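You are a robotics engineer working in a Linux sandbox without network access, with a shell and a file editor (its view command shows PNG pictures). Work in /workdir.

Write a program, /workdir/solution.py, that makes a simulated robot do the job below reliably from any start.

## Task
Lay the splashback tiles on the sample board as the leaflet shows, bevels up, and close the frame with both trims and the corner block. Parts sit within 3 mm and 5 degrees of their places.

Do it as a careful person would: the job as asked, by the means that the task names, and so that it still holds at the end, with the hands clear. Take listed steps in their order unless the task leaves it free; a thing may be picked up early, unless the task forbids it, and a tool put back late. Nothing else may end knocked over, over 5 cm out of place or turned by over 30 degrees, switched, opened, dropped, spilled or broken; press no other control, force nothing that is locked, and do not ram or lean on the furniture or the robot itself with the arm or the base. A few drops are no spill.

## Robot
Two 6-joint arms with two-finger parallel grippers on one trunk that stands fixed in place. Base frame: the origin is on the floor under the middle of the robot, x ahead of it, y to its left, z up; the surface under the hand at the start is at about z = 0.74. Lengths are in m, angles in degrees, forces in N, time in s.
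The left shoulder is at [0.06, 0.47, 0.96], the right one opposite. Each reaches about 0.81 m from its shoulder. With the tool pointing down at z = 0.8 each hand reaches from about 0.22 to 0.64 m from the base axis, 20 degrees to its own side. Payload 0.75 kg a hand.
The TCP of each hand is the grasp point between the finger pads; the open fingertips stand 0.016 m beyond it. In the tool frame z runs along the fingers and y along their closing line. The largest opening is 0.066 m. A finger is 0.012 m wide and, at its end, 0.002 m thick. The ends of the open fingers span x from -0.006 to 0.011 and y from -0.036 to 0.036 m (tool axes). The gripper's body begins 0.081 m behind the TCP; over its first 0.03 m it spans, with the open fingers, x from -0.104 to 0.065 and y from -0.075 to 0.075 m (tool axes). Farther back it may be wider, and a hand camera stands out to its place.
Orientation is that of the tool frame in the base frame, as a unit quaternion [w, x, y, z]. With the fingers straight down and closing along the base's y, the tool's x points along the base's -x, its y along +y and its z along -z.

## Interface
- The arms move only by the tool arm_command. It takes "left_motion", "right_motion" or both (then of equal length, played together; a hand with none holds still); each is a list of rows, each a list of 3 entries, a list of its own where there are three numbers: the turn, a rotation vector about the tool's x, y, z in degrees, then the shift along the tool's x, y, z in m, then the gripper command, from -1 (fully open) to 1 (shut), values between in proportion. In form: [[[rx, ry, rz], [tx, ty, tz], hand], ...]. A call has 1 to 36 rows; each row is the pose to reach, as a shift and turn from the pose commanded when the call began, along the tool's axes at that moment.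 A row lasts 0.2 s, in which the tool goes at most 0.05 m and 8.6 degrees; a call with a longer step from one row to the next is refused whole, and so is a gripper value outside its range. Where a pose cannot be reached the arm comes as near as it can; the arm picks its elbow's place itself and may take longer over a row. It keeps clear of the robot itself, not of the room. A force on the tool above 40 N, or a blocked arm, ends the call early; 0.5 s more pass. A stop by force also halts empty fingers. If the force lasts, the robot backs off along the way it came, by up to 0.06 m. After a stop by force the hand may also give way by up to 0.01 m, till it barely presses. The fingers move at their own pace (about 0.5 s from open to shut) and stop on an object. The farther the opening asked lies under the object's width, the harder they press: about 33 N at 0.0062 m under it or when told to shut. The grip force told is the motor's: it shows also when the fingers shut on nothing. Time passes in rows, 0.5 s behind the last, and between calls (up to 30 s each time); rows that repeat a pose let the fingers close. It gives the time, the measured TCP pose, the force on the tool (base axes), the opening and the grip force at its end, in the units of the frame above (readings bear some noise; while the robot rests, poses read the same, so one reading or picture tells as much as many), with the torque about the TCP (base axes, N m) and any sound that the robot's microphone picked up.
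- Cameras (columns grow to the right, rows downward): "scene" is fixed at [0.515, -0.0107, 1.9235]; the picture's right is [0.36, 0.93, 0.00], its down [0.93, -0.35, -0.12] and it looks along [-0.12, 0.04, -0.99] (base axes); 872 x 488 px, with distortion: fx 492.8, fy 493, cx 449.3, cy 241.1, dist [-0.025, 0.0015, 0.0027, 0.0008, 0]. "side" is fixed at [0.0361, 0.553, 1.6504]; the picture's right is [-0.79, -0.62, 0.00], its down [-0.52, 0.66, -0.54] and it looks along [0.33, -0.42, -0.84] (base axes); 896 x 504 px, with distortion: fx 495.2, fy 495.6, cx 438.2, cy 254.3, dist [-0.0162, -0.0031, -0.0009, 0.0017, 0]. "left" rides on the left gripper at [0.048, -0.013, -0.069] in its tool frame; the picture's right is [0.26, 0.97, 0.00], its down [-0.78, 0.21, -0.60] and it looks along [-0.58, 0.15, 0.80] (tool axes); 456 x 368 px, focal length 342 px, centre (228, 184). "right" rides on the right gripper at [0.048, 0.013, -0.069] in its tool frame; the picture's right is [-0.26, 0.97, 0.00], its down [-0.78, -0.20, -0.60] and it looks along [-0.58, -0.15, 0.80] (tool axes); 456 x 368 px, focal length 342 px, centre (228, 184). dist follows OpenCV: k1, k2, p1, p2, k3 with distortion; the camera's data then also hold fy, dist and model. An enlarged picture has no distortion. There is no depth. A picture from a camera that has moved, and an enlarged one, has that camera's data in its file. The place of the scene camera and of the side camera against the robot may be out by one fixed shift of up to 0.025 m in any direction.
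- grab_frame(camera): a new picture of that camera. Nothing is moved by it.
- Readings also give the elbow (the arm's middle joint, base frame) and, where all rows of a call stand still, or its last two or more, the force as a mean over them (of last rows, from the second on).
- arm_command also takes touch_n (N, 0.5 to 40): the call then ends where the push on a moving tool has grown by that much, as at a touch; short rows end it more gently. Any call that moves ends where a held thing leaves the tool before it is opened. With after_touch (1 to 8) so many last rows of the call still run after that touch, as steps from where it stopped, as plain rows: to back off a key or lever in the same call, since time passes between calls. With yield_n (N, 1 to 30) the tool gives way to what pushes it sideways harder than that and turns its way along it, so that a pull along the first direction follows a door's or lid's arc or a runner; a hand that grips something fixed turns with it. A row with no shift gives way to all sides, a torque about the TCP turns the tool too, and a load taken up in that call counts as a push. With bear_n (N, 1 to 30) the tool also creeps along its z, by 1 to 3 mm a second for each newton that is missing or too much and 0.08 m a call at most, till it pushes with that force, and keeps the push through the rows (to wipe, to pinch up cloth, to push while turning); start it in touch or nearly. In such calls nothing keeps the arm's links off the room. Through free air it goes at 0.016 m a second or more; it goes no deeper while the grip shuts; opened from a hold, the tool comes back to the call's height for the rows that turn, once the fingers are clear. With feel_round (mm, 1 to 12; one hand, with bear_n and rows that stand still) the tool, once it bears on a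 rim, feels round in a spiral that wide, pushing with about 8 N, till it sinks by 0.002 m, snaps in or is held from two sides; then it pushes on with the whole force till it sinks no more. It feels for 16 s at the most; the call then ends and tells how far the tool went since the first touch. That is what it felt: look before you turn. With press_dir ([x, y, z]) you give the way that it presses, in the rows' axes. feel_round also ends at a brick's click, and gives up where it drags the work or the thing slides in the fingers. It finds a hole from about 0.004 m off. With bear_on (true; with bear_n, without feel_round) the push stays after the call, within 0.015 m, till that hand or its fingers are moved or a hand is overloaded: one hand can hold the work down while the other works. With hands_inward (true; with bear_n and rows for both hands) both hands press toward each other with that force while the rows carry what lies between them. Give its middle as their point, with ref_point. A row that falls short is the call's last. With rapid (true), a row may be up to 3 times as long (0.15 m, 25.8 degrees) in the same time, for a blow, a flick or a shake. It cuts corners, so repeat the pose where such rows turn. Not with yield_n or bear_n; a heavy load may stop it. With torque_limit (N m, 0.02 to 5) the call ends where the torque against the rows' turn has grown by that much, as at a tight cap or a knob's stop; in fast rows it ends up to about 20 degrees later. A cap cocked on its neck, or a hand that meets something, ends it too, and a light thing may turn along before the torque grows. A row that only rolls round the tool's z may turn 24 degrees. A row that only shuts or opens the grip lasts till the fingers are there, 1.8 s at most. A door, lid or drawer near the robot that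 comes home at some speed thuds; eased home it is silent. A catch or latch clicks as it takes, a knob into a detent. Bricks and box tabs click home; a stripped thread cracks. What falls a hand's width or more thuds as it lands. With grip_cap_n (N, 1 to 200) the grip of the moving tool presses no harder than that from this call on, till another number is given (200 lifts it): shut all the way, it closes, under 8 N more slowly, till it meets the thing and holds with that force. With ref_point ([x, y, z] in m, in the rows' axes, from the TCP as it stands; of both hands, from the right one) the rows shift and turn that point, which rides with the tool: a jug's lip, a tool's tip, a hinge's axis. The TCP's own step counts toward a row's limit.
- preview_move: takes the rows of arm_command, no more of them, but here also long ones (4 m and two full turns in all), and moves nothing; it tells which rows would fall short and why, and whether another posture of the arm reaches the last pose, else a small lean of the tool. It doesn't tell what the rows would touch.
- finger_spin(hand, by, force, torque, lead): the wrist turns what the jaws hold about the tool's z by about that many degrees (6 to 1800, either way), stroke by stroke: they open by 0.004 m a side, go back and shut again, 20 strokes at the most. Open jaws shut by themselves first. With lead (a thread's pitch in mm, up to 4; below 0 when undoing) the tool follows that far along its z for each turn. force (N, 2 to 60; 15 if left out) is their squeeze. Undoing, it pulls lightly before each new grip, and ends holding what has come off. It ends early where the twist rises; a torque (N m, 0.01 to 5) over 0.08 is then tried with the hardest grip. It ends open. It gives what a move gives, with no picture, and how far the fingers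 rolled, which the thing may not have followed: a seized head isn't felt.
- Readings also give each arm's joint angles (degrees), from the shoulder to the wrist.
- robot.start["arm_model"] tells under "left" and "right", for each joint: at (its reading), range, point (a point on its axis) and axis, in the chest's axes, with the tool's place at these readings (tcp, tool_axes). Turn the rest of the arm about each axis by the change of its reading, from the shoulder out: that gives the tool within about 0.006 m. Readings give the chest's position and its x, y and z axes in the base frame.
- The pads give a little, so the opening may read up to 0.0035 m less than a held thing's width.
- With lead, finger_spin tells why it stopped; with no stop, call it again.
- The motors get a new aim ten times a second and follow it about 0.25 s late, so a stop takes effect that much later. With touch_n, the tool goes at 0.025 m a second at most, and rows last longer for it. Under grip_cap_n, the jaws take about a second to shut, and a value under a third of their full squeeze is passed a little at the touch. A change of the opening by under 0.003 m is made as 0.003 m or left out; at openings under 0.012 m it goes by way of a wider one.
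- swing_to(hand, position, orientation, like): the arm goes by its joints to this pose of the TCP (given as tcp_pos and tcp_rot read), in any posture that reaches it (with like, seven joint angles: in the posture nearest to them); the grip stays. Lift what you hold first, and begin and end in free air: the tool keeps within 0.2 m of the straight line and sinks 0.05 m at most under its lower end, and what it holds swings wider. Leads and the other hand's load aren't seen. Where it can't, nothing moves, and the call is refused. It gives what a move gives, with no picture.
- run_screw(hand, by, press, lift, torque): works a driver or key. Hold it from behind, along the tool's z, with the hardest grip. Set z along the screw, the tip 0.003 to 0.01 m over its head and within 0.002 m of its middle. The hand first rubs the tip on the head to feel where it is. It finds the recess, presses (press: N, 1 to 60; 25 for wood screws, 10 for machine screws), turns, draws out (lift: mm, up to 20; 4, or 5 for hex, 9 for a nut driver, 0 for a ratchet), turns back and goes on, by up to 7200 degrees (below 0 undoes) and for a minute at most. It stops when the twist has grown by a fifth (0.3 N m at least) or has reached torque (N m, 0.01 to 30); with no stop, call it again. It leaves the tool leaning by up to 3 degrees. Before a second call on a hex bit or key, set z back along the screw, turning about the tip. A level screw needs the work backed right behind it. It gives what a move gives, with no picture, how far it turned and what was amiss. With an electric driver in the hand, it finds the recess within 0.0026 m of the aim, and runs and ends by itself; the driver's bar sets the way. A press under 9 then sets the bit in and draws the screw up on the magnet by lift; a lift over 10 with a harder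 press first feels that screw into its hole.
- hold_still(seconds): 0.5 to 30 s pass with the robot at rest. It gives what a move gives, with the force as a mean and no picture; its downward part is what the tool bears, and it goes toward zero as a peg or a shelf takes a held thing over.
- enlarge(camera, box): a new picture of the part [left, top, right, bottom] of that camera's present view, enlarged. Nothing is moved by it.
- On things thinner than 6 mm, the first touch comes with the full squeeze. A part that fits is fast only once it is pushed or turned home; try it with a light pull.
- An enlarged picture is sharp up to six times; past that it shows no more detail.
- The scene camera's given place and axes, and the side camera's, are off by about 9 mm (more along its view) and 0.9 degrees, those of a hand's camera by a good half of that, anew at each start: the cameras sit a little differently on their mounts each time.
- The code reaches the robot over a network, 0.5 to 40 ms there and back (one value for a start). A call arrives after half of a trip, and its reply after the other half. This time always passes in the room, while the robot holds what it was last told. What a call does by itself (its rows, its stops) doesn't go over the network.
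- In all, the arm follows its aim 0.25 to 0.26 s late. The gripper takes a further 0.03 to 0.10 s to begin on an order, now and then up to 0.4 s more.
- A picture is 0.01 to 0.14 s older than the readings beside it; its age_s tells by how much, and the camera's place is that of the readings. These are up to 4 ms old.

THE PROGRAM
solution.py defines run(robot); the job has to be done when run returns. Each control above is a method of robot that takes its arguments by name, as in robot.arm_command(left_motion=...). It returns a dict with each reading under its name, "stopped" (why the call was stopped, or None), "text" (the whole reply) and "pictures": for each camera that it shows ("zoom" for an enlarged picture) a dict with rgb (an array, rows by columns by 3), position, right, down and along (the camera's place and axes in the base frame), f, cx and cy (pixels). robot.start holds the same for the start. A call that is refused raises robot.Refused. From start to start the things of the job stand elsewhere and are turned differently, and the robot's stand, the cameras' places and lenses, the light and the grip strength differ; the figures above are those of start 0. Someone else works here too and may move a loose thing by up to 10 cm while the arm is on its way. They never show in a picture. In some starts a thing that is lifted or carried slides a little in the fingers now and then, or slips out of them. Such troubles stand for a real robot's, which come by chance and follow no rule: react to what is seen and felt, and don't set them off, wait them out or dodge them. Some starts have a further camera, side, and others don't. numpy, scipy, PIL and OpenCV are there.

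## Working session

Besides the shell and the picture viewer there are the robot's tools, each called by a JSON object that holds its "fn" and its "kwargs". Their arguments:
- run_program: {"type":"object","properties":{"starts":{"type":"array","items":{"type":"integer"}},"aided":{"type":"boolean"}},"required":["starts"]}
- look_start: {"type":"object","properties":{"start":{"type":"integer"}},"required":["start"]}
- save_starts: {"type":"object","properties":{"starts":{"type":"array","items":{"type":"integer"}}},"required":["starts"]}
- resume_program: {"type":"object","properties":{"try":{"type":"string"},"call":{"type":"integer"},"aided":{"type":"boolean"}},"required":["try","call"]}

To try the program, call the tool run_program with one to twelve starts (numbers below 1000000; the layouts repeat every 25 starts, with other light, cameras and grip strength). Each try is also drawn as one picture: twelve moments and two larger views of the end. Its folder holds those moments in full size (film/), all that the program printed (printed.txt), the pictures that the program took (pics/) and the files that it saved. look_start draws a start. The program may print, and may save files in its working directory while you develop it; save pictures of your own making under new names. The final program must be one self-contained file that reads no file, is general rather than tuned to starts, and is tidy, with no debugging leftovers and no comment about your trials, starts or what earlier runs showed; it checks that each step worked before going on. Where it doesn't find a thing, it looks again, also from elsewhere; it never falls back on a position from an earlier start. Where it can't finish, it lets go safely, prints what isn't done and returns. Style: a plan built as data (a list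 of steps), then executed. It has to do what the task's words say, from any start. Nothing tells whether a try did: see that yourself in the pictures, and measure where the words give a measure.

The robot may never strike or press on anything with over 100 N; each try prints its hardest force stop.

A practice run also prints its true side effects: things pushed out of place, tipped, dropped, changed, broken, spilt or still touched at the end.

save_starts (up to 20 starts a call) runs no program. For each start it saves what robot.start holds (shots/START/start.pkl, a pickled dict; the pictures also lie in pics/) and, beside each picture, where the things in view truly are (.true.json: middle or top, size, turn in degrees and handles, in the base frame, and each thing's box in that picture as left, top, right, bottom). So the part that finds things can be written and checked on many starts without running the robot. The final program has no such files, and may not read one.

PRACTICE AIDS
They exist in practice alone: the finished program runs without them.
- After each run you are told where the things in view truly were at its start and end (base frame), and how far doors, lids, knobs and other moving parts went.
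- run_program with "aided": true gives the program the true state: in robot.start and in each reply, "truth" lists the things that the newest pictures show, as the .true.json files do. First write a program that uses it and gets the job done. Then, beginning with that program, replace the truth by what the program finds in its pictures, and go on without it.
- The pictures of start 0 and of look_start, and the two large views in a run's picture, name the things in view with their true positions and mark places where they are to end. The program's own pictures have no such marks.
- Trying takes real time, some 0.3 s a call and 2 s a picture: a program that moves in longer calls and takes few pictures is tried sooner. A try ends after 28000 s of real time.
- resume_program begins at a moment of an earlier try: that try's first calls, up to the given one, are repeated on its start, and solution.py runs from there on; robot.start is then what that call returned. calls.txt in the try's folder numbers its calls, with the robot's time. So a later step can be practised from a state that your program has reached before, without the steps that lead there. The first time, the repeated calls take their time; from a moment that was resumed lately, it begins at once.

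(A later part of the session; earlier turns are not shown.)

```bash
cd /workdir && cat src/d2_room.py src/d1_find.py
```

```text
# ---------------------------------------------------------------- the room, by the scene camera

WORK_AREA = np.array([(0.17, -0.72), (0.97, 0.68)])
SCENE_FOCUS = 1500
CLUTTER_HEIGHT = 0.16
STOCK = {"black tile": 5, "grey tile": 4, "green tile": 1, "half tile": 4,
         "long trim": 1, "short trim": 1, "corner block": 1}
LYING, ASKEW = spread(6, 0.01, 0.01, 4), spread(6, 5, 6, 5)
KNOWN = np.diag(spread(0.01, 0.01, 0.001, 0.001) ** 2)


class Trouble(Exception):
    """Something is not as planned; the room has to be looked at again."""


def near_misses(pose, shape):
    """The pose, and others near it from which a fit may begin."""
    swing = min(25 * DEG, 8 * MM / shape.size[0])
    misses = [(0, 0, 0), (0, 0, 1), (0, 0, -1), (0, -4, 0), (0, 4, 0), (-6, 0, 0), (6, 0, 0)]
    misses += [(0, -13, 0), (0, 13, 0), (-13, 0, 0), (13, 0, 0)] if shape.holes else []
    return [pose @ flat(along * MM, across * MM, 0, turned * swing) for along, across, turned in misses]


def overlap(part, other):
    """The least level shift that takes a part out of another thing, pins apart."""
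    points, shift = apply(inverse(other.pose) @ part.pose, part.shape.sole), np.zeros(3)
    for solid in other.shape.solids[:3]:
        sides = solid.normals[:, 2] == 0
        depths = solid.offsets[sides] - points[solid.depth(points) > 0] @ solid.normals[sides].T - 0.3 * MM
        depths = depths.max(0, initial=0)
        shift += solid.normals[sides][np.argmin(depths)] * depths.min()
    return other.pose[:3, :3] @ shift * (1, 1, 0)


def clashes(part, other):
    """Whether a part would have to lie in another thing, or be that very thing."""
    return np.linalg.norm(overlap(part, other)) > 2.5 * MM \
        or other.kind != "board" and np.linalg.norm((other.place - part.place)[:2]) < 6 * MM


def sheet_outline(margin):
    """Points round the leaflet's sheet, in the frame of the middle of its foot."""
    corners = rectangle(SHEET_HEIGHT / 2, 0, SHEET_HEIGHT + 2 * margin, SHEET_WIDTH + 2 * margin)
    points = np.vstack([np.linspace(a, b, 30, False) for a, b in zip(corners, np.roll(corners, -1, 0))])
    return points[:, :1] * SHEET_UP + points[:, 1:] * (0, 1, 0) + 4 * MM * UP


def find_leaflet(table, eye, board):
    """The pose of the leaflet that stands behind the board, by the outline of its paper."""
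    paper = cv2.blur(np.float32(table.likeness("neutral")), (3, 3))
    feet = np.array([(x, y, 0) for x in np.arange(15, 130, 3) for y in np.arange(-300, 0, 4)]) * MM
    feet, best = apply(board.pose, feet), (-np.inf, None)
    for yaw in yaw_of(board.pose) + np.arange(-16, 17, 1.5) * DEG:
        rays = feet[:, None] + np.vstack([sheet_outline(-5 * MM), sheet_outline(5 * MM)]) @ rot_z(yaw).T - eye
        cells = np.float32(table.cells(eye + rays * (MAP_Z - eye[2]) / rays[..., 2:])[..., ::-1])
        inner, outer = np.split(cv2.remap(paper, cells, None, cv2.INTER_NEAREST), 2, 1)
        known = np.split(cv2.remap(np.uint8(table.known), cells, None, cv2.INTER_NEAREST), 2, 1)[1]
        score = ((inner - outer) * known).sum(1)
        best = max(best, (score.max(), flat(*feet[np.argmax(score)], yaw)), key=lambda pair: pair[0])
    return best[1]


def find_clutter(table, board, parts):
    """Upright solids round the grey things bigger than a tile, such as cartons, that stand behind the board."""
    for part in parts:
        table.blank(part.pose, part.shape.solids[0])
    grey = cv2.morphologyEx(np.uint8(table.likeness("neutral") > 0.5), cv2.MORPH_OPEN, np.ones((4, 4)))
    grey[:int(table.cells(board.place + 0.1)[0])] = 0
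    grey = cv2.morphologyEx(grey, cv2.MORPH_CLOSE, cv2.getStructuringElement(cv2.MORPH_ELLIPSE, (25, 25)))
    hulls = [cv2.convexHull(outline, clockwise=True)[:, 0, ::-1]
             for outline in cv2.findContours(grey, cv2.RETR_EXTERNAL, cv2.CHAIN_APPROX_SIMPLE)[0]]
    return [Prism(table.point(hull), 0, TABLE_Z + CLUTTER_HEIGHT, "neutral") for hull in hulls
            if np.ptp(hull, axis=0).max() * CELL > 1.15 * TILE_LENGTH]


def lightness(views, camera, tile):
    """Brightness of a tile's faces against its surroundings; gloss only ever adds, so the darker ones count."""
    x, y = np.array(tile.shape.size[:2]) / 2 - BEVEL[0] / 2
    line, z = np.linspace(-0.8, 0.8, 12), TILE_HEIGHT - BEVEL[1] / 2
    faces = [[(t * x, s * y, z) for t in line] for s in (-1, 1)] + [[(s * x, t * y, z) for t in line] for s in (-1, 1)]
    faces.append([(t * x * 0.8, t * y * 0.8, TILE_HEIGHT) for t in line])
    view = max(views, key=lambda v: v.shows(v.project(camera, apply(tile.pose, faces))).sum())
    pixels = view.project(camera, apply(tile.pose, faces))
    shades = sorted(np.median(face[shown]) for face, shown in zip(view.sample(pixels).mean(-1), view.shows(pixels))
                    if shown.any())
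    around = view.rgb[::4, ::4].reshape(-1, 3)
    wood = around[np.abs(tint_of(around) - TINTS["wood"]).max(1) < 0.15]
    return shades[len(shades) // 4] / np.median(wood.mean(1))


def find_hole(view, camera, pose):
    """The middle, in this pose's axes, of the dark disc in oak near its origin; None if it is hidden."""
    offsets = np.array(lattice((-14, 14, 113), (-4, 4, 33), (0, 0, 1))) * MM
    ring = np.array([heading(angle) for angle in np.arange(16) * np.pi / 8])
    inner, outer, wood = (view.sample(view.project(camera, apply(pose, offsets[:, None] + ring * radius)))
                          for radius in HOLE_RADIUS + np.array([-0.7, 0.7, 1.8]) * MM)
    contrast = np.minimum(np.log((outer.sum(-1) + 20) / (inner.sum(-1) + 20)), 1) * (tint_of(wood)[..., 0] > 0.15)
    best = np.argmax(contrast.sum(1))
    return offsets[best, :2] if (contrast[best] > 0.25).sum() >= 13 else None


class Room:
    """The board, the leaflet and the parts, as far as they have been seen."""

    def __init__(self, robot):
        self.robot, self.whole = robot, View(robot.start["pictures"]["scene"])
        self.camera = self.whole.given
        self.board = self.leaflet = self.front = self.memory = None
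        self.parts, self.clutter, self.stale = [], [], True

    @property
    def things(self):
        return [self.board] + self.parts

    def mask(self, view, camera):
        foot = np.array([(x, y, 0) for x in (0, STAND_DEPTH) for y in (-SHEET_WIDTH / 2, SHEET_WIDTH / 2)])
        points = apply(self.leaflet, np.vstack([sheet_outline(4 * MM), foot]))
        ahead = points[(points - camera[:3, 3]) @ camera[:3, 2] > 0.03]
        if len(ahead) > 2:
            view.hide(camera, ahead)

    def photograph(self, low, high, focus=SCENE_FOCUS):
        """Enlarged views from the scene camera that together show this part of the table."""
        size = np.array(self.whole.clear.shape[::-1])
        box = size * max(self.whole.f / focus, 1 / 6)
        grid = [(x, y, TABLE_Z) for x in np.linspace(low[0], high[0], 30) for y in np.linspace(low[1], high[1], 50)]
        pixels = self.whole.project(self.camera, np.array(grid))
        pixels = np.clip(pixels[((pixels > -10) & (pixels < size + 10)).all(1)], 0, size)
        if len(pixels) == 0:
            return []
        first, last = pixels.min(0), pixels.max(0) - box
        counts = np.ceil(np.maximum(last - first, 0) / (0.9 * box)).astype(int) + 1
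        lines = [np.linspace(a, b, n) if n > 1 else [(a + b) / 2] for a, b, n in zip(first, last, counts)]
        views = []
        for corner in np.clip(list(itertools.product(*lines)), 0, size - box):
            if (np.abs(pixels - corner - box / 2) < 0.45 * box).all(1).any():
                reply = self.robot.enlarge(camera="scene", box=[int(v) for v in (*corner, *(corner + box))])
                views.append(View(reply["pictures"]["zoom"]))
        return views

    def find_board(self, views):
        table = TableMap(views, self.camera, *WORK_AREA)
        size = np.array([DEPTH, SPAN]) + TRIM_WIDTH
        _, x, y, yaw = table.search("blue", size, np.arange(-10, 11, 2) * DEG)[0]
        board = Thing("board", flat(x, y, TABLE_Z, yaw) @ flat(*size / 2, 0))
        found = fit(views, self.camera, np.diag(spread(10, 20, 1, 1) ** 2), [board], {board: LYING}, (10, 6, 3, 2, 2))
        if not found.confirms(board):
            raise Trouble("the board is not seen")
        self.board, self.camera = board, found.camera
        self.leaflet = find_leaflet(TableMap(views, self.camera, WORK_AREA[0], WORK_AREA[1] + (0.2, 0)),
                                    self.camera[:3, 3], board)

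    def support(self, point):
        """The height of the table, or of the slab, under a point."""
        on_slab = self.board.shape.solids[0].depth(np.r_[apply(inverse(self.board.pose), point)[:2], SLAB / 2]) > 0
        return TABLE_Z + SLAB * on_slab

    def resting(self, part, things):
        """The pose in which the part comes to rest, about where it is, on the table and on these things."""
        shape, level = part.shape, flat(*part.place[:2], TABLE_Z, yaw_of(part.pose))
        points = shape.sole * np.r_[1 - 5 * MM / np.array(shape.size[:2]), 0]
        for x in shape.holes:
            points = points[np.hypot(points[:, 0] - x, points[:, 1]) > HOLE_RADIUS + 1.5 * MM]
        heights = np.maximum(tops(apply(level, points), things) - TABLE_Z, 0)
        along, across, height = linprog([0, 0, 1], -(points + UP), -heights, bounds=(None, None)).x
        return level @ frame(rot_y(-np.arctan(along)) @ rot_x(np.arctan(across)), height * UP)

    def rests(self, part):
        """Whether the part lies flat on the table or the slab."""
        return np.abs(apply(part.pose, part.shape.corners)[:, 2] - self.support(part.place)).max() < 2.5 * MM

    @property
    def ceiling(self):
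        """The height above which the hand and its load may travel."""
        return TABLE_Z + SLAB + TRIM_HEIGHT + 14 * MM

    def headroom(self, points):
        """How far the points stay from the leaflet and the other tall things."""
        local = apply(inverse(self.leaflet), points)
        gap = np.max([-local @ rot_y(SHEET_LEAN)[:, 0], np.abs(local[:, 1]) - SHEET_WIDTH / 2,
                      local[:, 2] - SHEET_HEIGHT * SHEET_UP[2]], 0).min()
        return min([gap] + [-solid.depth(points).max() for solid in self.clutter]) - 6 * MM

    def clearance(self, points, level, skip=None):
        """How far the points stay from all that rises above this level."""
        gap = self.headroom(points) if points[:, 2].min() > level - 1.5 * MM else -np.inf
        points = points[points[:, 2] < level + 50 * MM]
        middle = points.mean(0)
        radius = np.linalg.norm(points - middle, axis=1).max() + 15 * MM
        for thing in self.things:
            origin = (middle - thing.place) @ thing.pose[:3, :3]
            for solid in thing.shape.solids if thing is not skip else ():
                if thing.place[2] + solid.top > level + 2 * MM \
                        and np.linalg.norm(origin - solid.middle) < radius + solid.radius:
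                    gap = min(gap, -solid.depth((points - thing.place) @ thing.pose[:3, :3]).max())
        return gap

    def examine(self, views, camera, kind, start):
        """The part of this kind that lies about here, if the pictures bear it out; it rests on lower things."""
        shape = SHAPES[kind]
        views = [v for v in views if v.shows(v.project(camera, apply(start, shape.corners))).any()]
        others = [t for t in self.things if np.linalg.norm(t.place - start[:3, 3]) < 0.25 or t is self.board]
        below = [t for t in others if t.place[2] < start[2, 3] - 2 * MM or t is self.board]
        postures = [(start, False)] + [(start @ turned, True) for turned in shape.turns[:len(shape.turns) // 2]
                                       if kind in TOPPLED]
        results = []
        for middle, toppled in postures if views else ():
            for pose in near_misses(middle, shape):
                part = Thing(kind, pose, toppled)
                for reaches in ((6, 3), (3, 2)):
                    part.pose = self.resting(part, below)
                    doubt = LYING if self.rests(part) else ASKEW
                    found = fit(views, camera, KNOWN, others + [part], {part: doubt}, reaches)
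                afloat = np.abs(apply(part.pose - self.resting(part, below), part.shape.corners)[:, 2]).max() > 5 * MM
                if found.confirms(part) and not afloat and not any(clashes(part, other) for other in others):
                    merit = found.matched[part].sum() * found.share(part) * (1 if self.rests(part) else 0.85)
                    results.append((merit * (0.9 if results else 1), part))
                if found.share(part) > 0.9 and not afloat or found.share(part) < 0.25 and not results:
                    break
        return max(results, key=lambda pair: pair[0])[1] if results else None

    def missing(self, *kinds):
        return sum(STOCK[kind] for kind in kinds) - sum(part.kind in kinds for part in self.parts)

    def search(self, views, camera, before=None):
        """Adds the missing parts that can be seen: beside the known ones, or where it looked otherwise before."""
        table, settled = TableMap(views, camera, *WORK_AREA), []
        if before is not None:
            table.blank_unchanged(before)
            settled = list(self.parts)
        for solid in self.board.shape.solids[1:3]:
            table.blank(self.board.pose, solid)
        for kinds in (("grey tile", "black tile"), ("green tile",), ("half tile",),
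                      ("long trim",), ("short trim",), ("corner block",)):
            if not self.missing(*kinds):
                continue
            for part in set(self.parts) - set(settled):
                table.blank(part.pose, part.shape.solids[0])
            shape, wanted = SHAPES[kinds[0]], [kind for kind in kinds if self.missing(kind) > 0]
            yaws = np.arange(0, shape.period, min(10 * DEG, 8 * MM / shape.size[0]))
            for score, x, y, yaw in table.search(shape.solids[0].tint, shape.size, yaws, self.missing(*kinds) + 8):
                part = score > 0.3 and self.missing(*kinds) \
                    and self.examine(views, camera, wanted[0], flat(x, y, self.ceiling, yaw))
                if part:
                    part.kind = wanted[len(wanted) > 1 and int(lightness(views, camera, part) < 0.87)]
                    self.parts.append(part)

    def refine(self, trim):
        """Improves a held trim's pose by those of its holes that the arm does not hide."""
        rows, misses = [np.diag(1 / np.array([6 * MM, 0.5 * MM, 0.25 * DEG]))], [np.zeros(3)]
        for x in trim.shape.holes:
            mouth = trim.pose @ flat(x, 0, TRIM_HEIGHT)
            view, *_ = self.photograph(mouth[:2, 3] - 0.01, mouth[:2, 3] + 0.01, 2 * SCENE_FOCUS)
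            offset = find_hole(view, self.camera, mouth)
            if offset is not None:
                rows.append(np.array([(1, 0, 0), (0, 1, x)]) / (0.3 * MM))
                misses.append(offset / (0.3 * MM))
        along, across, yaw = np.linalg.lstsq(np.vstack(rows), np.concatenate(misses), rcond=None)[0]
        trim.pose = trim.pose @ flat(along, across, 0, yaw)

    def recheck(self, views):
        """Brings the parts that these views show up to date, drops those that are gone, and parts any that overlap."""
        def shown(part):
            corners = apply(part.pose, part.shape.corners)
            return np.any([view.shows(view.project(self.camera, corners)) for view in views], 0).mean() > 0.7

        parts = list(filter(shown, self.parts))
        found = fit(views, self.camera, KNOWN, self.things, dict.fromkeys(parts, LYING), (5, 3, 2))
        for part in sorted(parts, key=found.share):
            if (found.share(part) < 0.9 or not self.rests(part)) and found.stations[part].sum() >= 10:
                self.parts.remove(part)
                better = self.examine(views, self.camera, part.kind, part.pose)
                self.parts += [better or part] if better or found.confirms(part) else []
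        for part, other in 4 * list(itertools.permutations(self.things, 2)):
            if part in parts:
                part.pose = shifted(part.pose, overlap(part, other) / 2)

    def survey(self, points=None):
        """Looks at the table round these points, or at all of it, and seeks what is missing."""
        views = self.photograph(*WORK_AREA if points is None else (points.min(0), points.max(0)))
        first, count = self.board is None, len(self.parts)
        if first:
            self.find_board(views)
        for view in views:
            self.mask(view, self.camera)
        if self.missing(*STOCK) and not first:
            self.search(views, self.camera, self.memory)
        self.recheck(views)
        if self.missing(*STOCK):
            self.search(views, self.camera)
        self.stale = points is not None and (self.stale or len(self.parts) < count)
        table = TableMap(views, self.camera, *WORK_AREA)
        if first:
            self.camera = fit(views, self.camera, np.diag(spread(1, 10, 0.7, 0.01) ** 2), self.things,
                              dict.fromkeys(self.things, LYING), (4, 2, 2)).camera
            self.front = min(apply(t.pose, t.shape.corners)[:, 0].min() for t in self.things)
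            self.memory = TableMap(views, self.camera, *WORK_AREA).rgb
        elif not self.missing(*STOCK):
            self.memory[table.known] = table.rgb[table.known]
        if points is None:
            self.clutter = find_clutter(table, self.board, self.parts)
        return views


# ---------------------------------------------------------------- finding things on the table

CELL, MAP_Z = 2 * MM, TABLE_Z + 9 * MM


class TableMap:
    """The views laid flat on the table: rows run along x, columns along y."""

    def __init__(self, views, camera, low, high):
        self.low = np.array(low, float)
        xs, ys = (np.arange(a, b, CELL / 2) + CELL / 4 for a, b in zip(low, high))
        xs, ys = xs[:len(xs) // 2 * 2], ys[:len(ys) // 2 * 2]
        grid = np.dstack(np.meshgrid(xs, ys, indexing="ij") + (np.full((len(xs), len(ys)), MAP_Z),))
        rgb, known = np.zeros(grid.shape, np.float32), np.zeros(grid.shape[:2], np.float32)
        for view in sorted(views, key=lambda v: v.f):
            pixels = view.project(camera, grid)
            covered = view.sample(pixels, view.clear.astype(np.float32)) > 0.999
            rgb[covered], known[covered] = view.sample(pixels)[covered], 1
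        self.rgb, known = (cv2.resize(a, None, fx=0.5, fy=0.5, interpolation=cv2.INTER_AREA) for a in (rgb, known))
        self.known = known > 0.99
        self.tint = tint_of(self.rgb)
        warm = self.known & (self.tint.sum(-1) > np.percentile(self.tint.sum(-1)[self.known], 50)) \
            & (self.tint[..., 0] > 0)
        self.tint += np.float32(TINTS["wood"]) - np.median(self.tint[warm], 0)
        self.shine = np.log((self.rgb.sum(-1) + 20) / (np.median(self.rgb[warm].sum(-1)) + 20))

    def point(self, cell):
        return self.low + (np.array(cell) + 0.5) * CELL

    def cells(self, points):
        return (np.asarray(points)[..., :2] - self.low) / CELL - 0.5

    def likeness(self, tint):
        """1 where the map has this tint, 0 where it is wood or unknown; glare may bleach brass."""
        red, yellow = np.moveaxis(self.tint - np.float32(TINTS["wood"]), -1, 0)
        brass = np.min([(yellow - 1.8 * red) / 0.3, yellow / 0.1 + 1.5, red / 0.1 + 3.5, self.shine / 0.2 + 3], 0)
        value = {"neutral": np.minimum(-(red + yellow) / 0.3, (red + 0.42) / 0.1),
                 "green": np.minimum((-red - 0.25) / 0.15, (yellow + 0.45) / 0.1),
                 "blue": np.minimum(-red / 0.3, (-yellow - 0.35) / 0.15),
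                 "oak": (red - 0.3 * yellow) / 0.14,
                 "brass": np.maximum(brass, np.minimum(-red, self.shine) / 0.13)}[tint]
        return np.clip(value, 0, 1) * self.known

    def search(self, tint, size, yaws, count=1):
        """The best places (score, x, y, yaw) of a rectangle of this tint, set off from around it."""
        likeness = self.likeness(tint).astype(np.float32)
        half = int(np.hypot(*size[:2]) / 2 / CELL) + 6
        offsets = np.dstack(np.mgrid[-half:half + 1, -half:half + 1]) * CELL
        best, best_yaw = np.full(likeness.shape, -1.0, np.float32), np.zeros(likeness.shape)
        for yaw in yaws:
            out = (np.abs(offsets @ rot_z(yaw)[:2, :2]) - np.array(size[:2]) / 2).max(-1)
            core, ring = out < -1 * MM, (out > 2 * MM) & (out < 8 * MM)
            score = cv2.filter2D(likeness, -1, np.float32(core / core.sum() - ring / ring.sum()),
                                 borderType=cv2.BORDER_REPLICATE)
            best_yaw[score > best] = yaw
            best = np.maximum(best, score)
        places = []
        for _ in range(count):
            cell = np.unravel_index(np.argmax(best), best.shape)
            places.append((float(best[cell]), *self.point(cell), best_yaw[cell]))
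            outline = rectangle(0, 0, *np.add(size[:2], size[1] * 0.8))
            self.paint(best, flat(*places[-1][1:3], 0, best_yaw[cell]), outline, -1)
        return places

    def paint(self, image, pose, outline, value):
        corners = apply(pose, np.c_[outline, np.zeros(len(outline))])
        cv2.fillConvexPoly(image, np.int32(np.round(self.cells(corners)[:, ::-1])), value)

    def blank_unchanged(self, before):
        """Paints as bare wood all that looks as it did before."""
        change = cv2.blur(np.log((self.rgb + 20) / (before + 20)) * self.known[..., None], (2, 2))
        changed = cv2.morphologyEx(np.uint8(np.abs(change).max(-1) > 0.08), cv2.MORPH_CLOSE, np.ones((19, 19)))
        self.tint[changed == 0] = TINTS["wood"]

    def blank(self, pose, solid):
        """Paints a solid that is accounted for as bare wood."""
        middle = solid.corners.mean(0)
        self.paint(self.tint, pose, solid.corners + np.sign(solid.corners - middle) * 2 * MM, TINTS["wood"])
```

```bash
cd /workdir && cat src/b_shapes.py src/e_fingers.py src/f_kin.py
```

```text
# ---------------------------------------------------------------- the things of the job

# Tints as log(red / green), log(green / blue) under white light.
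TINTS = {"wood": (0.20, 0.36), "neutral": (0.0, -0.02), "green": (-0.75, 0.30),
         "blue": (-0.28, -0.22), "oak": (0.33, 0.32), "brass": (0.08, 0.55)}


class Prism:
    """An upright convex solid whose top edge may be bevelled; stations line its sides."""

    def __init__(self, corners, bottom, top, tint, bevel=(0.0, 0.0), pitch=3 * MM):
        corners = np.asarray(corners, float)
        sides = np.roll(corners, -1, 0) - corners
        width, drop = bevel
        self.corners, self.bottom, self.top, self.tint = corners, bottom, top, tint
        normals, offsets = [UP, -UP], [top, -bottom]
        points, along, outward = [], [], []
        for corner, side in zip(corners, sides):
            length = np.linalg.norm(side)
            tangent = np.r_[side / length, 0.0]
            out = np.cross(tangent, UP)
            start = np.r_[corner, 0.0]
            normals.append(out)
            offsets.append(out @ start)
            if width:
                slope = unit(out * drop + UP * width)
                normals.append(slope)
                offsets.append(slope @ (start + UP * (top - drop)))
            margin = min(length / 2, max(width, 1.5 * MM))
            for t in np.linspace(margin, length - margin, 1 + int((length - 2 * margin) / pitch)):
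                foot = start + tangent * t
                crease = foot - out * width + UP * top if width else np.full(3, np.nan)
                points.append([foot + UP * bottom, foot + UP * (top - drop), crease])
                along.append(tangent)
                outward.append(out)
        self.normals, self.offsets = np.array(normals), np.array(offsets)
        self.points, self.along, self.outward = map(np.array, (points, along, outward))
        self.middle = np.r_[corners.mean(0), (bottom + top) / 2]
        self.radius = np.linalg.norm(np.c_[corners, np.full(len(corners), top)] - self.middle, axis=1).max()

    def depth(self, points):
        """How far each point lies inside; negative outside."""
        return (self.offsets - points @ self.normals.T).min(-1)


def rectangle(x, y, length, width):
    return np.array([(-1, -1), (1, -1), (1, 1), (-1, 1)]) * (length / 2, width / 2) + (x, y)


def circle(x, y, radius, sides=8):
    angles = (np.arange(sides) + 0.5) * 2 * np.pi / sides
    return np.c_[np.cos(angles), np.sin(angles)] * radius / np.cos(np.pi / sides) + (x, y)


@dataclass(eq=False)
class Shape:
    """A thing's solids in its own frame: origin under its middle, x along its length."""
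    solids: list
    size: tuple
    holes: tuple = ()

    @property
    def period(self):
        return np.pi / 2 if self.size[0] == self.size[1] else np.pi

    @property
    def turns(self):
        return [flat(0, 0, 0, yaw) for yaw in np.arange(0, 6.2, self.period)]

    @property
    def corners(self):
        return np.c_[self.solids[0].corners, np.zeros(4)]

    @cached_property
    def sole(self):
        """Points all over its underside, closer together than a pin is wide."""
        xs, ys = (np.linspace(-side / 2, side / 2, int(side / (4 * MM)) + 2) for side in self.size[:2])
        return np.array(list(itertools.product(xs, ys, [4 * MM])))


def tile_shape(length, tint):
    size = (length, TILE_WIDTH, TILE_HEIGHT)
    return Shape([Prism(rectangle(0, 0, *size[:2]), 0, TILE_HEIGHT, tint, BEVEL)], size)


def trim_shape(length, width, tint, holes):
    solids = [Prism(rectangle(0, 0, length, width), 0, TRIM_HEIGHT, tint)]
    solids += [Prism(circle(x, 0, HOLE_RADIUS), TRIM_HEIGHT, TRIM_HEIGHT + 0.05 * MM, "hole")
               for x in holes]
    return Shape(solids, (length, width, TRIM_HEIGHT), holes)


def toppled_shape(shape):
    """A part on its side: a trim with its holes across it, the block with its hole along it."""
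    length, width, height = shape.size
    size = (height, width, length) if length == width else (length, height, width)
    return Shape([Prism(rectangle(0, 0, *size[:2]), 0, size[2], shape.solids[0].tint)], size)


def board_shape():
    """Origin: on the table under the inner corner of the two fixed trims; x away, y left."""
    w, top = TRIM_WIDTH, SLAB + 13.1 * MM

    def box(near, far, right, left):
        return np.array([(near, right), (far, right), (far, left), (near, left)]) * MM

    solids = [Prism(box(-216.9, 15.9, -315.5, 15.9), 0, SLAB, "blue"),
              Prism(box(0.2, 15.8, -313.4, 15.8), SLAB, top, "oak"),
              Prism(box(-214.6, -0.8, 0.2, 15.8), SLAB, top, "oak")]
    solids += [Prism(circle(x, y, PIN_RADIUS), SLAB, SLAB + PIN_HEIGHT, "brass", PIN_TIP)
               for x, y in PINS]
    solids += [Prism(circle(x, y, SCREW_RADIUS), top, top + 0.5 * MM, "neutral") for x, y in SCREWS]
    return Shape(solids, (DEPTH + 2 * w, SPAN + 2 * w, top))


def leaflet_shape():
    """The sheet on its stand, as a wedge: x away, y up, z to the right."""
    side = [(0, 0), (STAND_DEPTH, 0), SHEET_HEIGHT * SHEET_UP[::2]]
    return Shape([Prism(side, -SHEET_WIDTH / 2, SHEET_WIDTH / 2, "neutral")], (STAND_DEPTH, SHEET_HEIGHT, SHEET_WIDTH))


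TILE_LENGTH, TILE_WIDTH, TILE_HEIGHT = 98.6 * MM, 49.15 * MM, 9.5 * MM
BEVEL = (6 * MM, 2.3 * MM)
TRIM_WIDTH, TRIM_HEIGHT, HOLE_RADIUS = 16 * MM, 13.4 * MM, 3.7 * MM
DEPTH, SPAN, SLAB = 199 * MM, 297.8 * MM, 11.6 * MM
PIN_RADIUS, PIN_HEIGHT, PIN_TIP = 2.9 * MM, 12 * MM, (1.3 * MM, 1.5 * MM)
LONG_HOLE, SHORT_HOLE = 110 * MM, 70 * MM
SCREW_RADIUS = 4 * MM
NEAR_LINE, RIGHT_LINE = -DEPTH - TRIM_WIDTH / 2, -SPAN - TRIM_WIDTH / 2
PINS = [(NEAR_LINE, RIGHT_LINE)] + [(NEAR_LINE, -SPAN / 2 + s * LONG_HOLE) for s in (-1, 1)] \
    + [(-DEPTH / 2 + s * SHORT_HOLE, RIGHT_LINE) for s in (-1, 1)]
SHEET_WIDTH, SHEET_HEIGHT, SHEET_LEAN, STAND_DEPTH = 0.42, 0.302, 30 * DEG, 0.195
SHEET_UP = np.array([np.sin(SHEET_LEAN), 0, np.cos(SHEET_LEAN)])
SCREWS = np.array([(8, 8), (8, -148.9), (8, -297.8), (-199, 8)]) * MM
SHAPES = {"black tile": tile_shape(TILE_LENGTH, "neutral"),
          "grey tile": tile_shape(TILE_LENGTH, "neutral"),
          "green tile": tile_shape(TILE_LENGTH, "green"),
          "half tile": tile_shape(TILE_WIDTH, "neutral"),
          "long trim": trim_shape(296.5 * MM, TRIM_WIDTH, "oak", (-LONG_HOLE, LONG_HOLE)),
          "short trim": trim_shape(197.4 * MM, TRIM_WIDTH, "oak", (-SHORT_HOLE, SHORT_HOLE)),
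          "corner block": trim_shape(15.5 * MM, 15.5 * MM, "brass", (0.0,)),
          "board": board_shape(),
          "leaflet": leaflet_shape()}
TOPPLED = {kind: toppled_shape(shape) for kind, shape in SHAPES.items() if shape.holes}


@dataclass(eq=False)
class Thing:
    kind: str
    pose: np.ndarray
    toppled: bool = False

    @property
    def shape(self):
        return (TOPPLED if self.toppled else SHAPES)[self.kind]

    @property
    def place(self):
        return self.pose[:3, 3]


# ---------------------------------------------------------------- the fingers in their camera

TIP = np.array([3.3, 0, 15.7]) * MM
# Outline of a finger as its camera sees it, as (x, y beyond its pad, z) in the tool frame.
FINGER_OUTLINE = np.array([(16.3, 19.7, -25), (8.2, 1.7, 15.7), (8.2, 0, 15.7),
                           (-1.7, 0, 15.7), (-16.3, 4.1, -25)]) * MM
FINGER_BLADE = np.vstack([FINGER_OUTLINE, np.array([(15, 3, -25), (-16, 19, -25), (-24, 7, -48), (20, 30, -48)]) * MM])
FINGER_ROOT = np.array([(14, 1.4, -35), (-10, -2.7, -35), (-24, -2, -40), (14, 20, -35), (-24, 20, -40)]) * MM


def finger(points, sign, width):
    return (points + (0, width / 2, 0)) * (1, sign, 1)


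def outline_stations(width):
    """Points along both fingers' outlines, their directions, and the side that faces outward."""
    points, along, signs = [], [], []
    for sign in (-1, 1):
        corners = finger(FINGER_OUTLINE, sign, width)
        for k, count in ((0, 14), (2, 10), (3, 14)):
            shares = np.linspace(0.12, 0.88, count)[:, None]
            points.append(corners[k] + shares * (corners[k + 1] - corners[k]))
            along.append(np.tile(unit(corners[k + 1] - corners[k]), (count, 1)))
            signs.append(np.full(count, sign))
    return np.concatenate(points), np.concatenate(along), np.concatenate(signs)


def outline_profile(view, mount, width, steps):
    """Brightness across the fingers' outlines, from inside to outside."""
    points, along, signs = outline_stations(width)
    pixels = view.project(mount, points)
    tangent = unit(view.project(mount, points + along * MM) - pixels)
    normal = np.c_[-tangent[:, 1], tangent[:, 0]] * signs[:, None]
    track = pixels[:, None] + normal[:, None] * steps[None, :, None]
    brightness = sum(view.sample(track + t * tangent[:, None]) for t in (-1, 0, 1)).mean(-1) / 3
    return points, pixels, normal, brightness, view.shows(track).all(1)


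def fit_mount(shots, nominal):
    """The camera's pose in the tool frame, from (view, opening) pairs, and the share that fits."""
    def contrast(mount):
        profiles = [outline_profile(view, mount, width, np.array([-5.0, 5.0])) for view, width in shots]
        return sum(np.clip(np.log((b[shown, 1] + 10) / (b[shown, 0] + 10)), -1, 1).sum()
                   for _, _, _, b, shown in profiles)

    offsets = itertools.product(np.arange(-12, 13, 2) * MM, np.arange(-12, 13, 2) * MM, (-8 * MM, 0, 8 * MM))
    mount = max((shifted(nominal, nominal[:3, :3] @ offset) for offset in offsets), key=contrast)
    information = np.diag(spread(5, 5, 0.5, 0.5) ** -2.0)
    for reach in (12, 8, 4, 3, 3):
        steps = np.arange(-reach - 1, reach + 1.1, 0.25)
        matrix, pull, fits = information.copy(), -information @ difference(mount, nominal), []
        for view, width in shots:
            points, pixels, normal, brightness, shown = outline_profile(view, mount, width, steps)
            rise = cv2.GaussianBlur(brightness[:, 8:] - brightness[:, :-8], (7, 1), 1.5)
            dark = brightness[:, :1] + 15
            found = steps[4:-4][np.argmax(rise / (brightness[:, :-8] + 60), 1)]
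            clear = shown & (rise.max(1) > 0.4 * dark[:, 0])
            jacobian = np.array([((view.project(nudged(mount, step), points) - pixels) * normal).sum(1) / 1e-5
                                 for step in np.eye(6) * 1e-5]).T
            weight = clear / (1 + (found / (reach / 2)) ** 2) ** 2
            matrix += jacobian.T @ (jacobian * weight[:, None])
            pull += jacobian.T @ (weight * found)
            fits.append(clear & (np.abs(found) < 1.2))
        mount = nudged(mount, np.linalg.solve(matrix, pull))
    return mount, np.mean(fits)


def hide_fingers(view, mount, width):
    margins = np.array(list(itertools.product((-1, 1), repeat=3))) * 0.7 * MM
    for sign, points in itertools.product((-1, 1), (FINGER_BLADE, FINGER_ROOT)):
        view.hide(mount, (finger(points, sign, width)[:, None] + margins).reshape(-1, 3))


# ---------------------------------------------------------------- arm kinematics

UPPER_ARM, FOREARM, WRIST_TO_TCP = 0.30585, 0.3, 0.19973
TOOL_IN_WRIST = np.array([[0, 0, 1.0], [0, 1, 0], [-1, 0, 0]])
SHOULDERS = {"left": np.array([0.06, 0.47, 0.96]), "right": np.array([0.06, -0.47, 0.96])}


def chain(side, q):
    """Elbow, wrist and tool pose. Joints: azimuth, shoulder, elbow, roll, pitch, roll; zero is straight ahead."""
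    rotation = rot_z(q[0]) @ rot_y(q[1])
    elbow = SHOULDERS[side] + rotation[:, 0] * UPPER_ARM
    rotation = rotation @ rot_y(q[2])
    wrist = elbow + rotation[:, 0] * FOREARM
    rotation = rotation @ rot_x(q[3]) @ rot_y(q[4]) @ rot_x(q[5])
    return elbow, wrist, frame(rotation @ TOOL_IN_WRIST, wrist + rotation[:, 0] * WRIST_TO_TCP)


def forward(side, q):
    return chain(side, q)[2]


def joints_for(side, pose):
    """Elbow-up joint angles; beyond reach the elbow comes out as zero."""
    wrist = pose[:3, 3] - WRIST_TO_TCP * pose[:3, 2] - SHOULDERS[side]
    bend = np.arccos(np.clip((wrist @ wrist - UPPER_ARM ** 2 - FOREARM ** 2) / (2 * UPPER_ARM * FOREARM), -1, 1))
    lift = -np.arctan2(wrist[2], np.hypot(*wrist[:2])) \
        - np.arctan2(FOREARM * np.sin(bend), UPPER_ARM + FOREARM * np.cos(bend))
    azimuth = np.arctan2(wrist[1], wrist[0])
    m = (rot_z(azimuth) @ rot_y(lift + bend)).T @ pose[:3, :3] @ TOOL_IN_WRIST.T
    return np.array([azimuth, lift, bend, np.arctan2(m[1, 0], -m[2, 0]),
                     np.arccos(np.clip(m[0, 0], -1, 1)), np.arctan2(m[0, 1], m[0, 2])])


def camera_mount(side):
    """Where the hand's camera is said to sit in the tool frame."""
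    s = 1 if side == "right" else -1
    axes = np.array([(-0.2568 * s, 0.9665, 0), (-0.7751, -0.2061 * s, -0.5973), (-0.5773, -0.1533 * s, 0.802)])
    return frame(Rotation.from_matrix(axes.T).as_matrix(), (47.8 * MM, 12.7 * MM * s, -69.65 * MM))


def friction_band(q):
    """Reading minus command of each joint: the middle of its range of rest, and half its width."""
    upper, fore = np.cos(q[1]), np.cos(q[1] + q[2])
    hand = fore * np.cos(q[4]) - np.sin(q[1] + q[2]) * np.sin(q[4]) * np.cos(q[3])
    elbow = 4.1 * fore + 0.9 * hand
    shoulder = 6.95 * upper + elbow
    return (np.array([0, 0.137 * shoulder, 0.1 * elbow, 0, 0.4 * hand, 0]) * DEG,
            np.array([0.13, 0.1 * shoulder, 0.35, 0.14, 0.25, 0.2]) * DEG)
```

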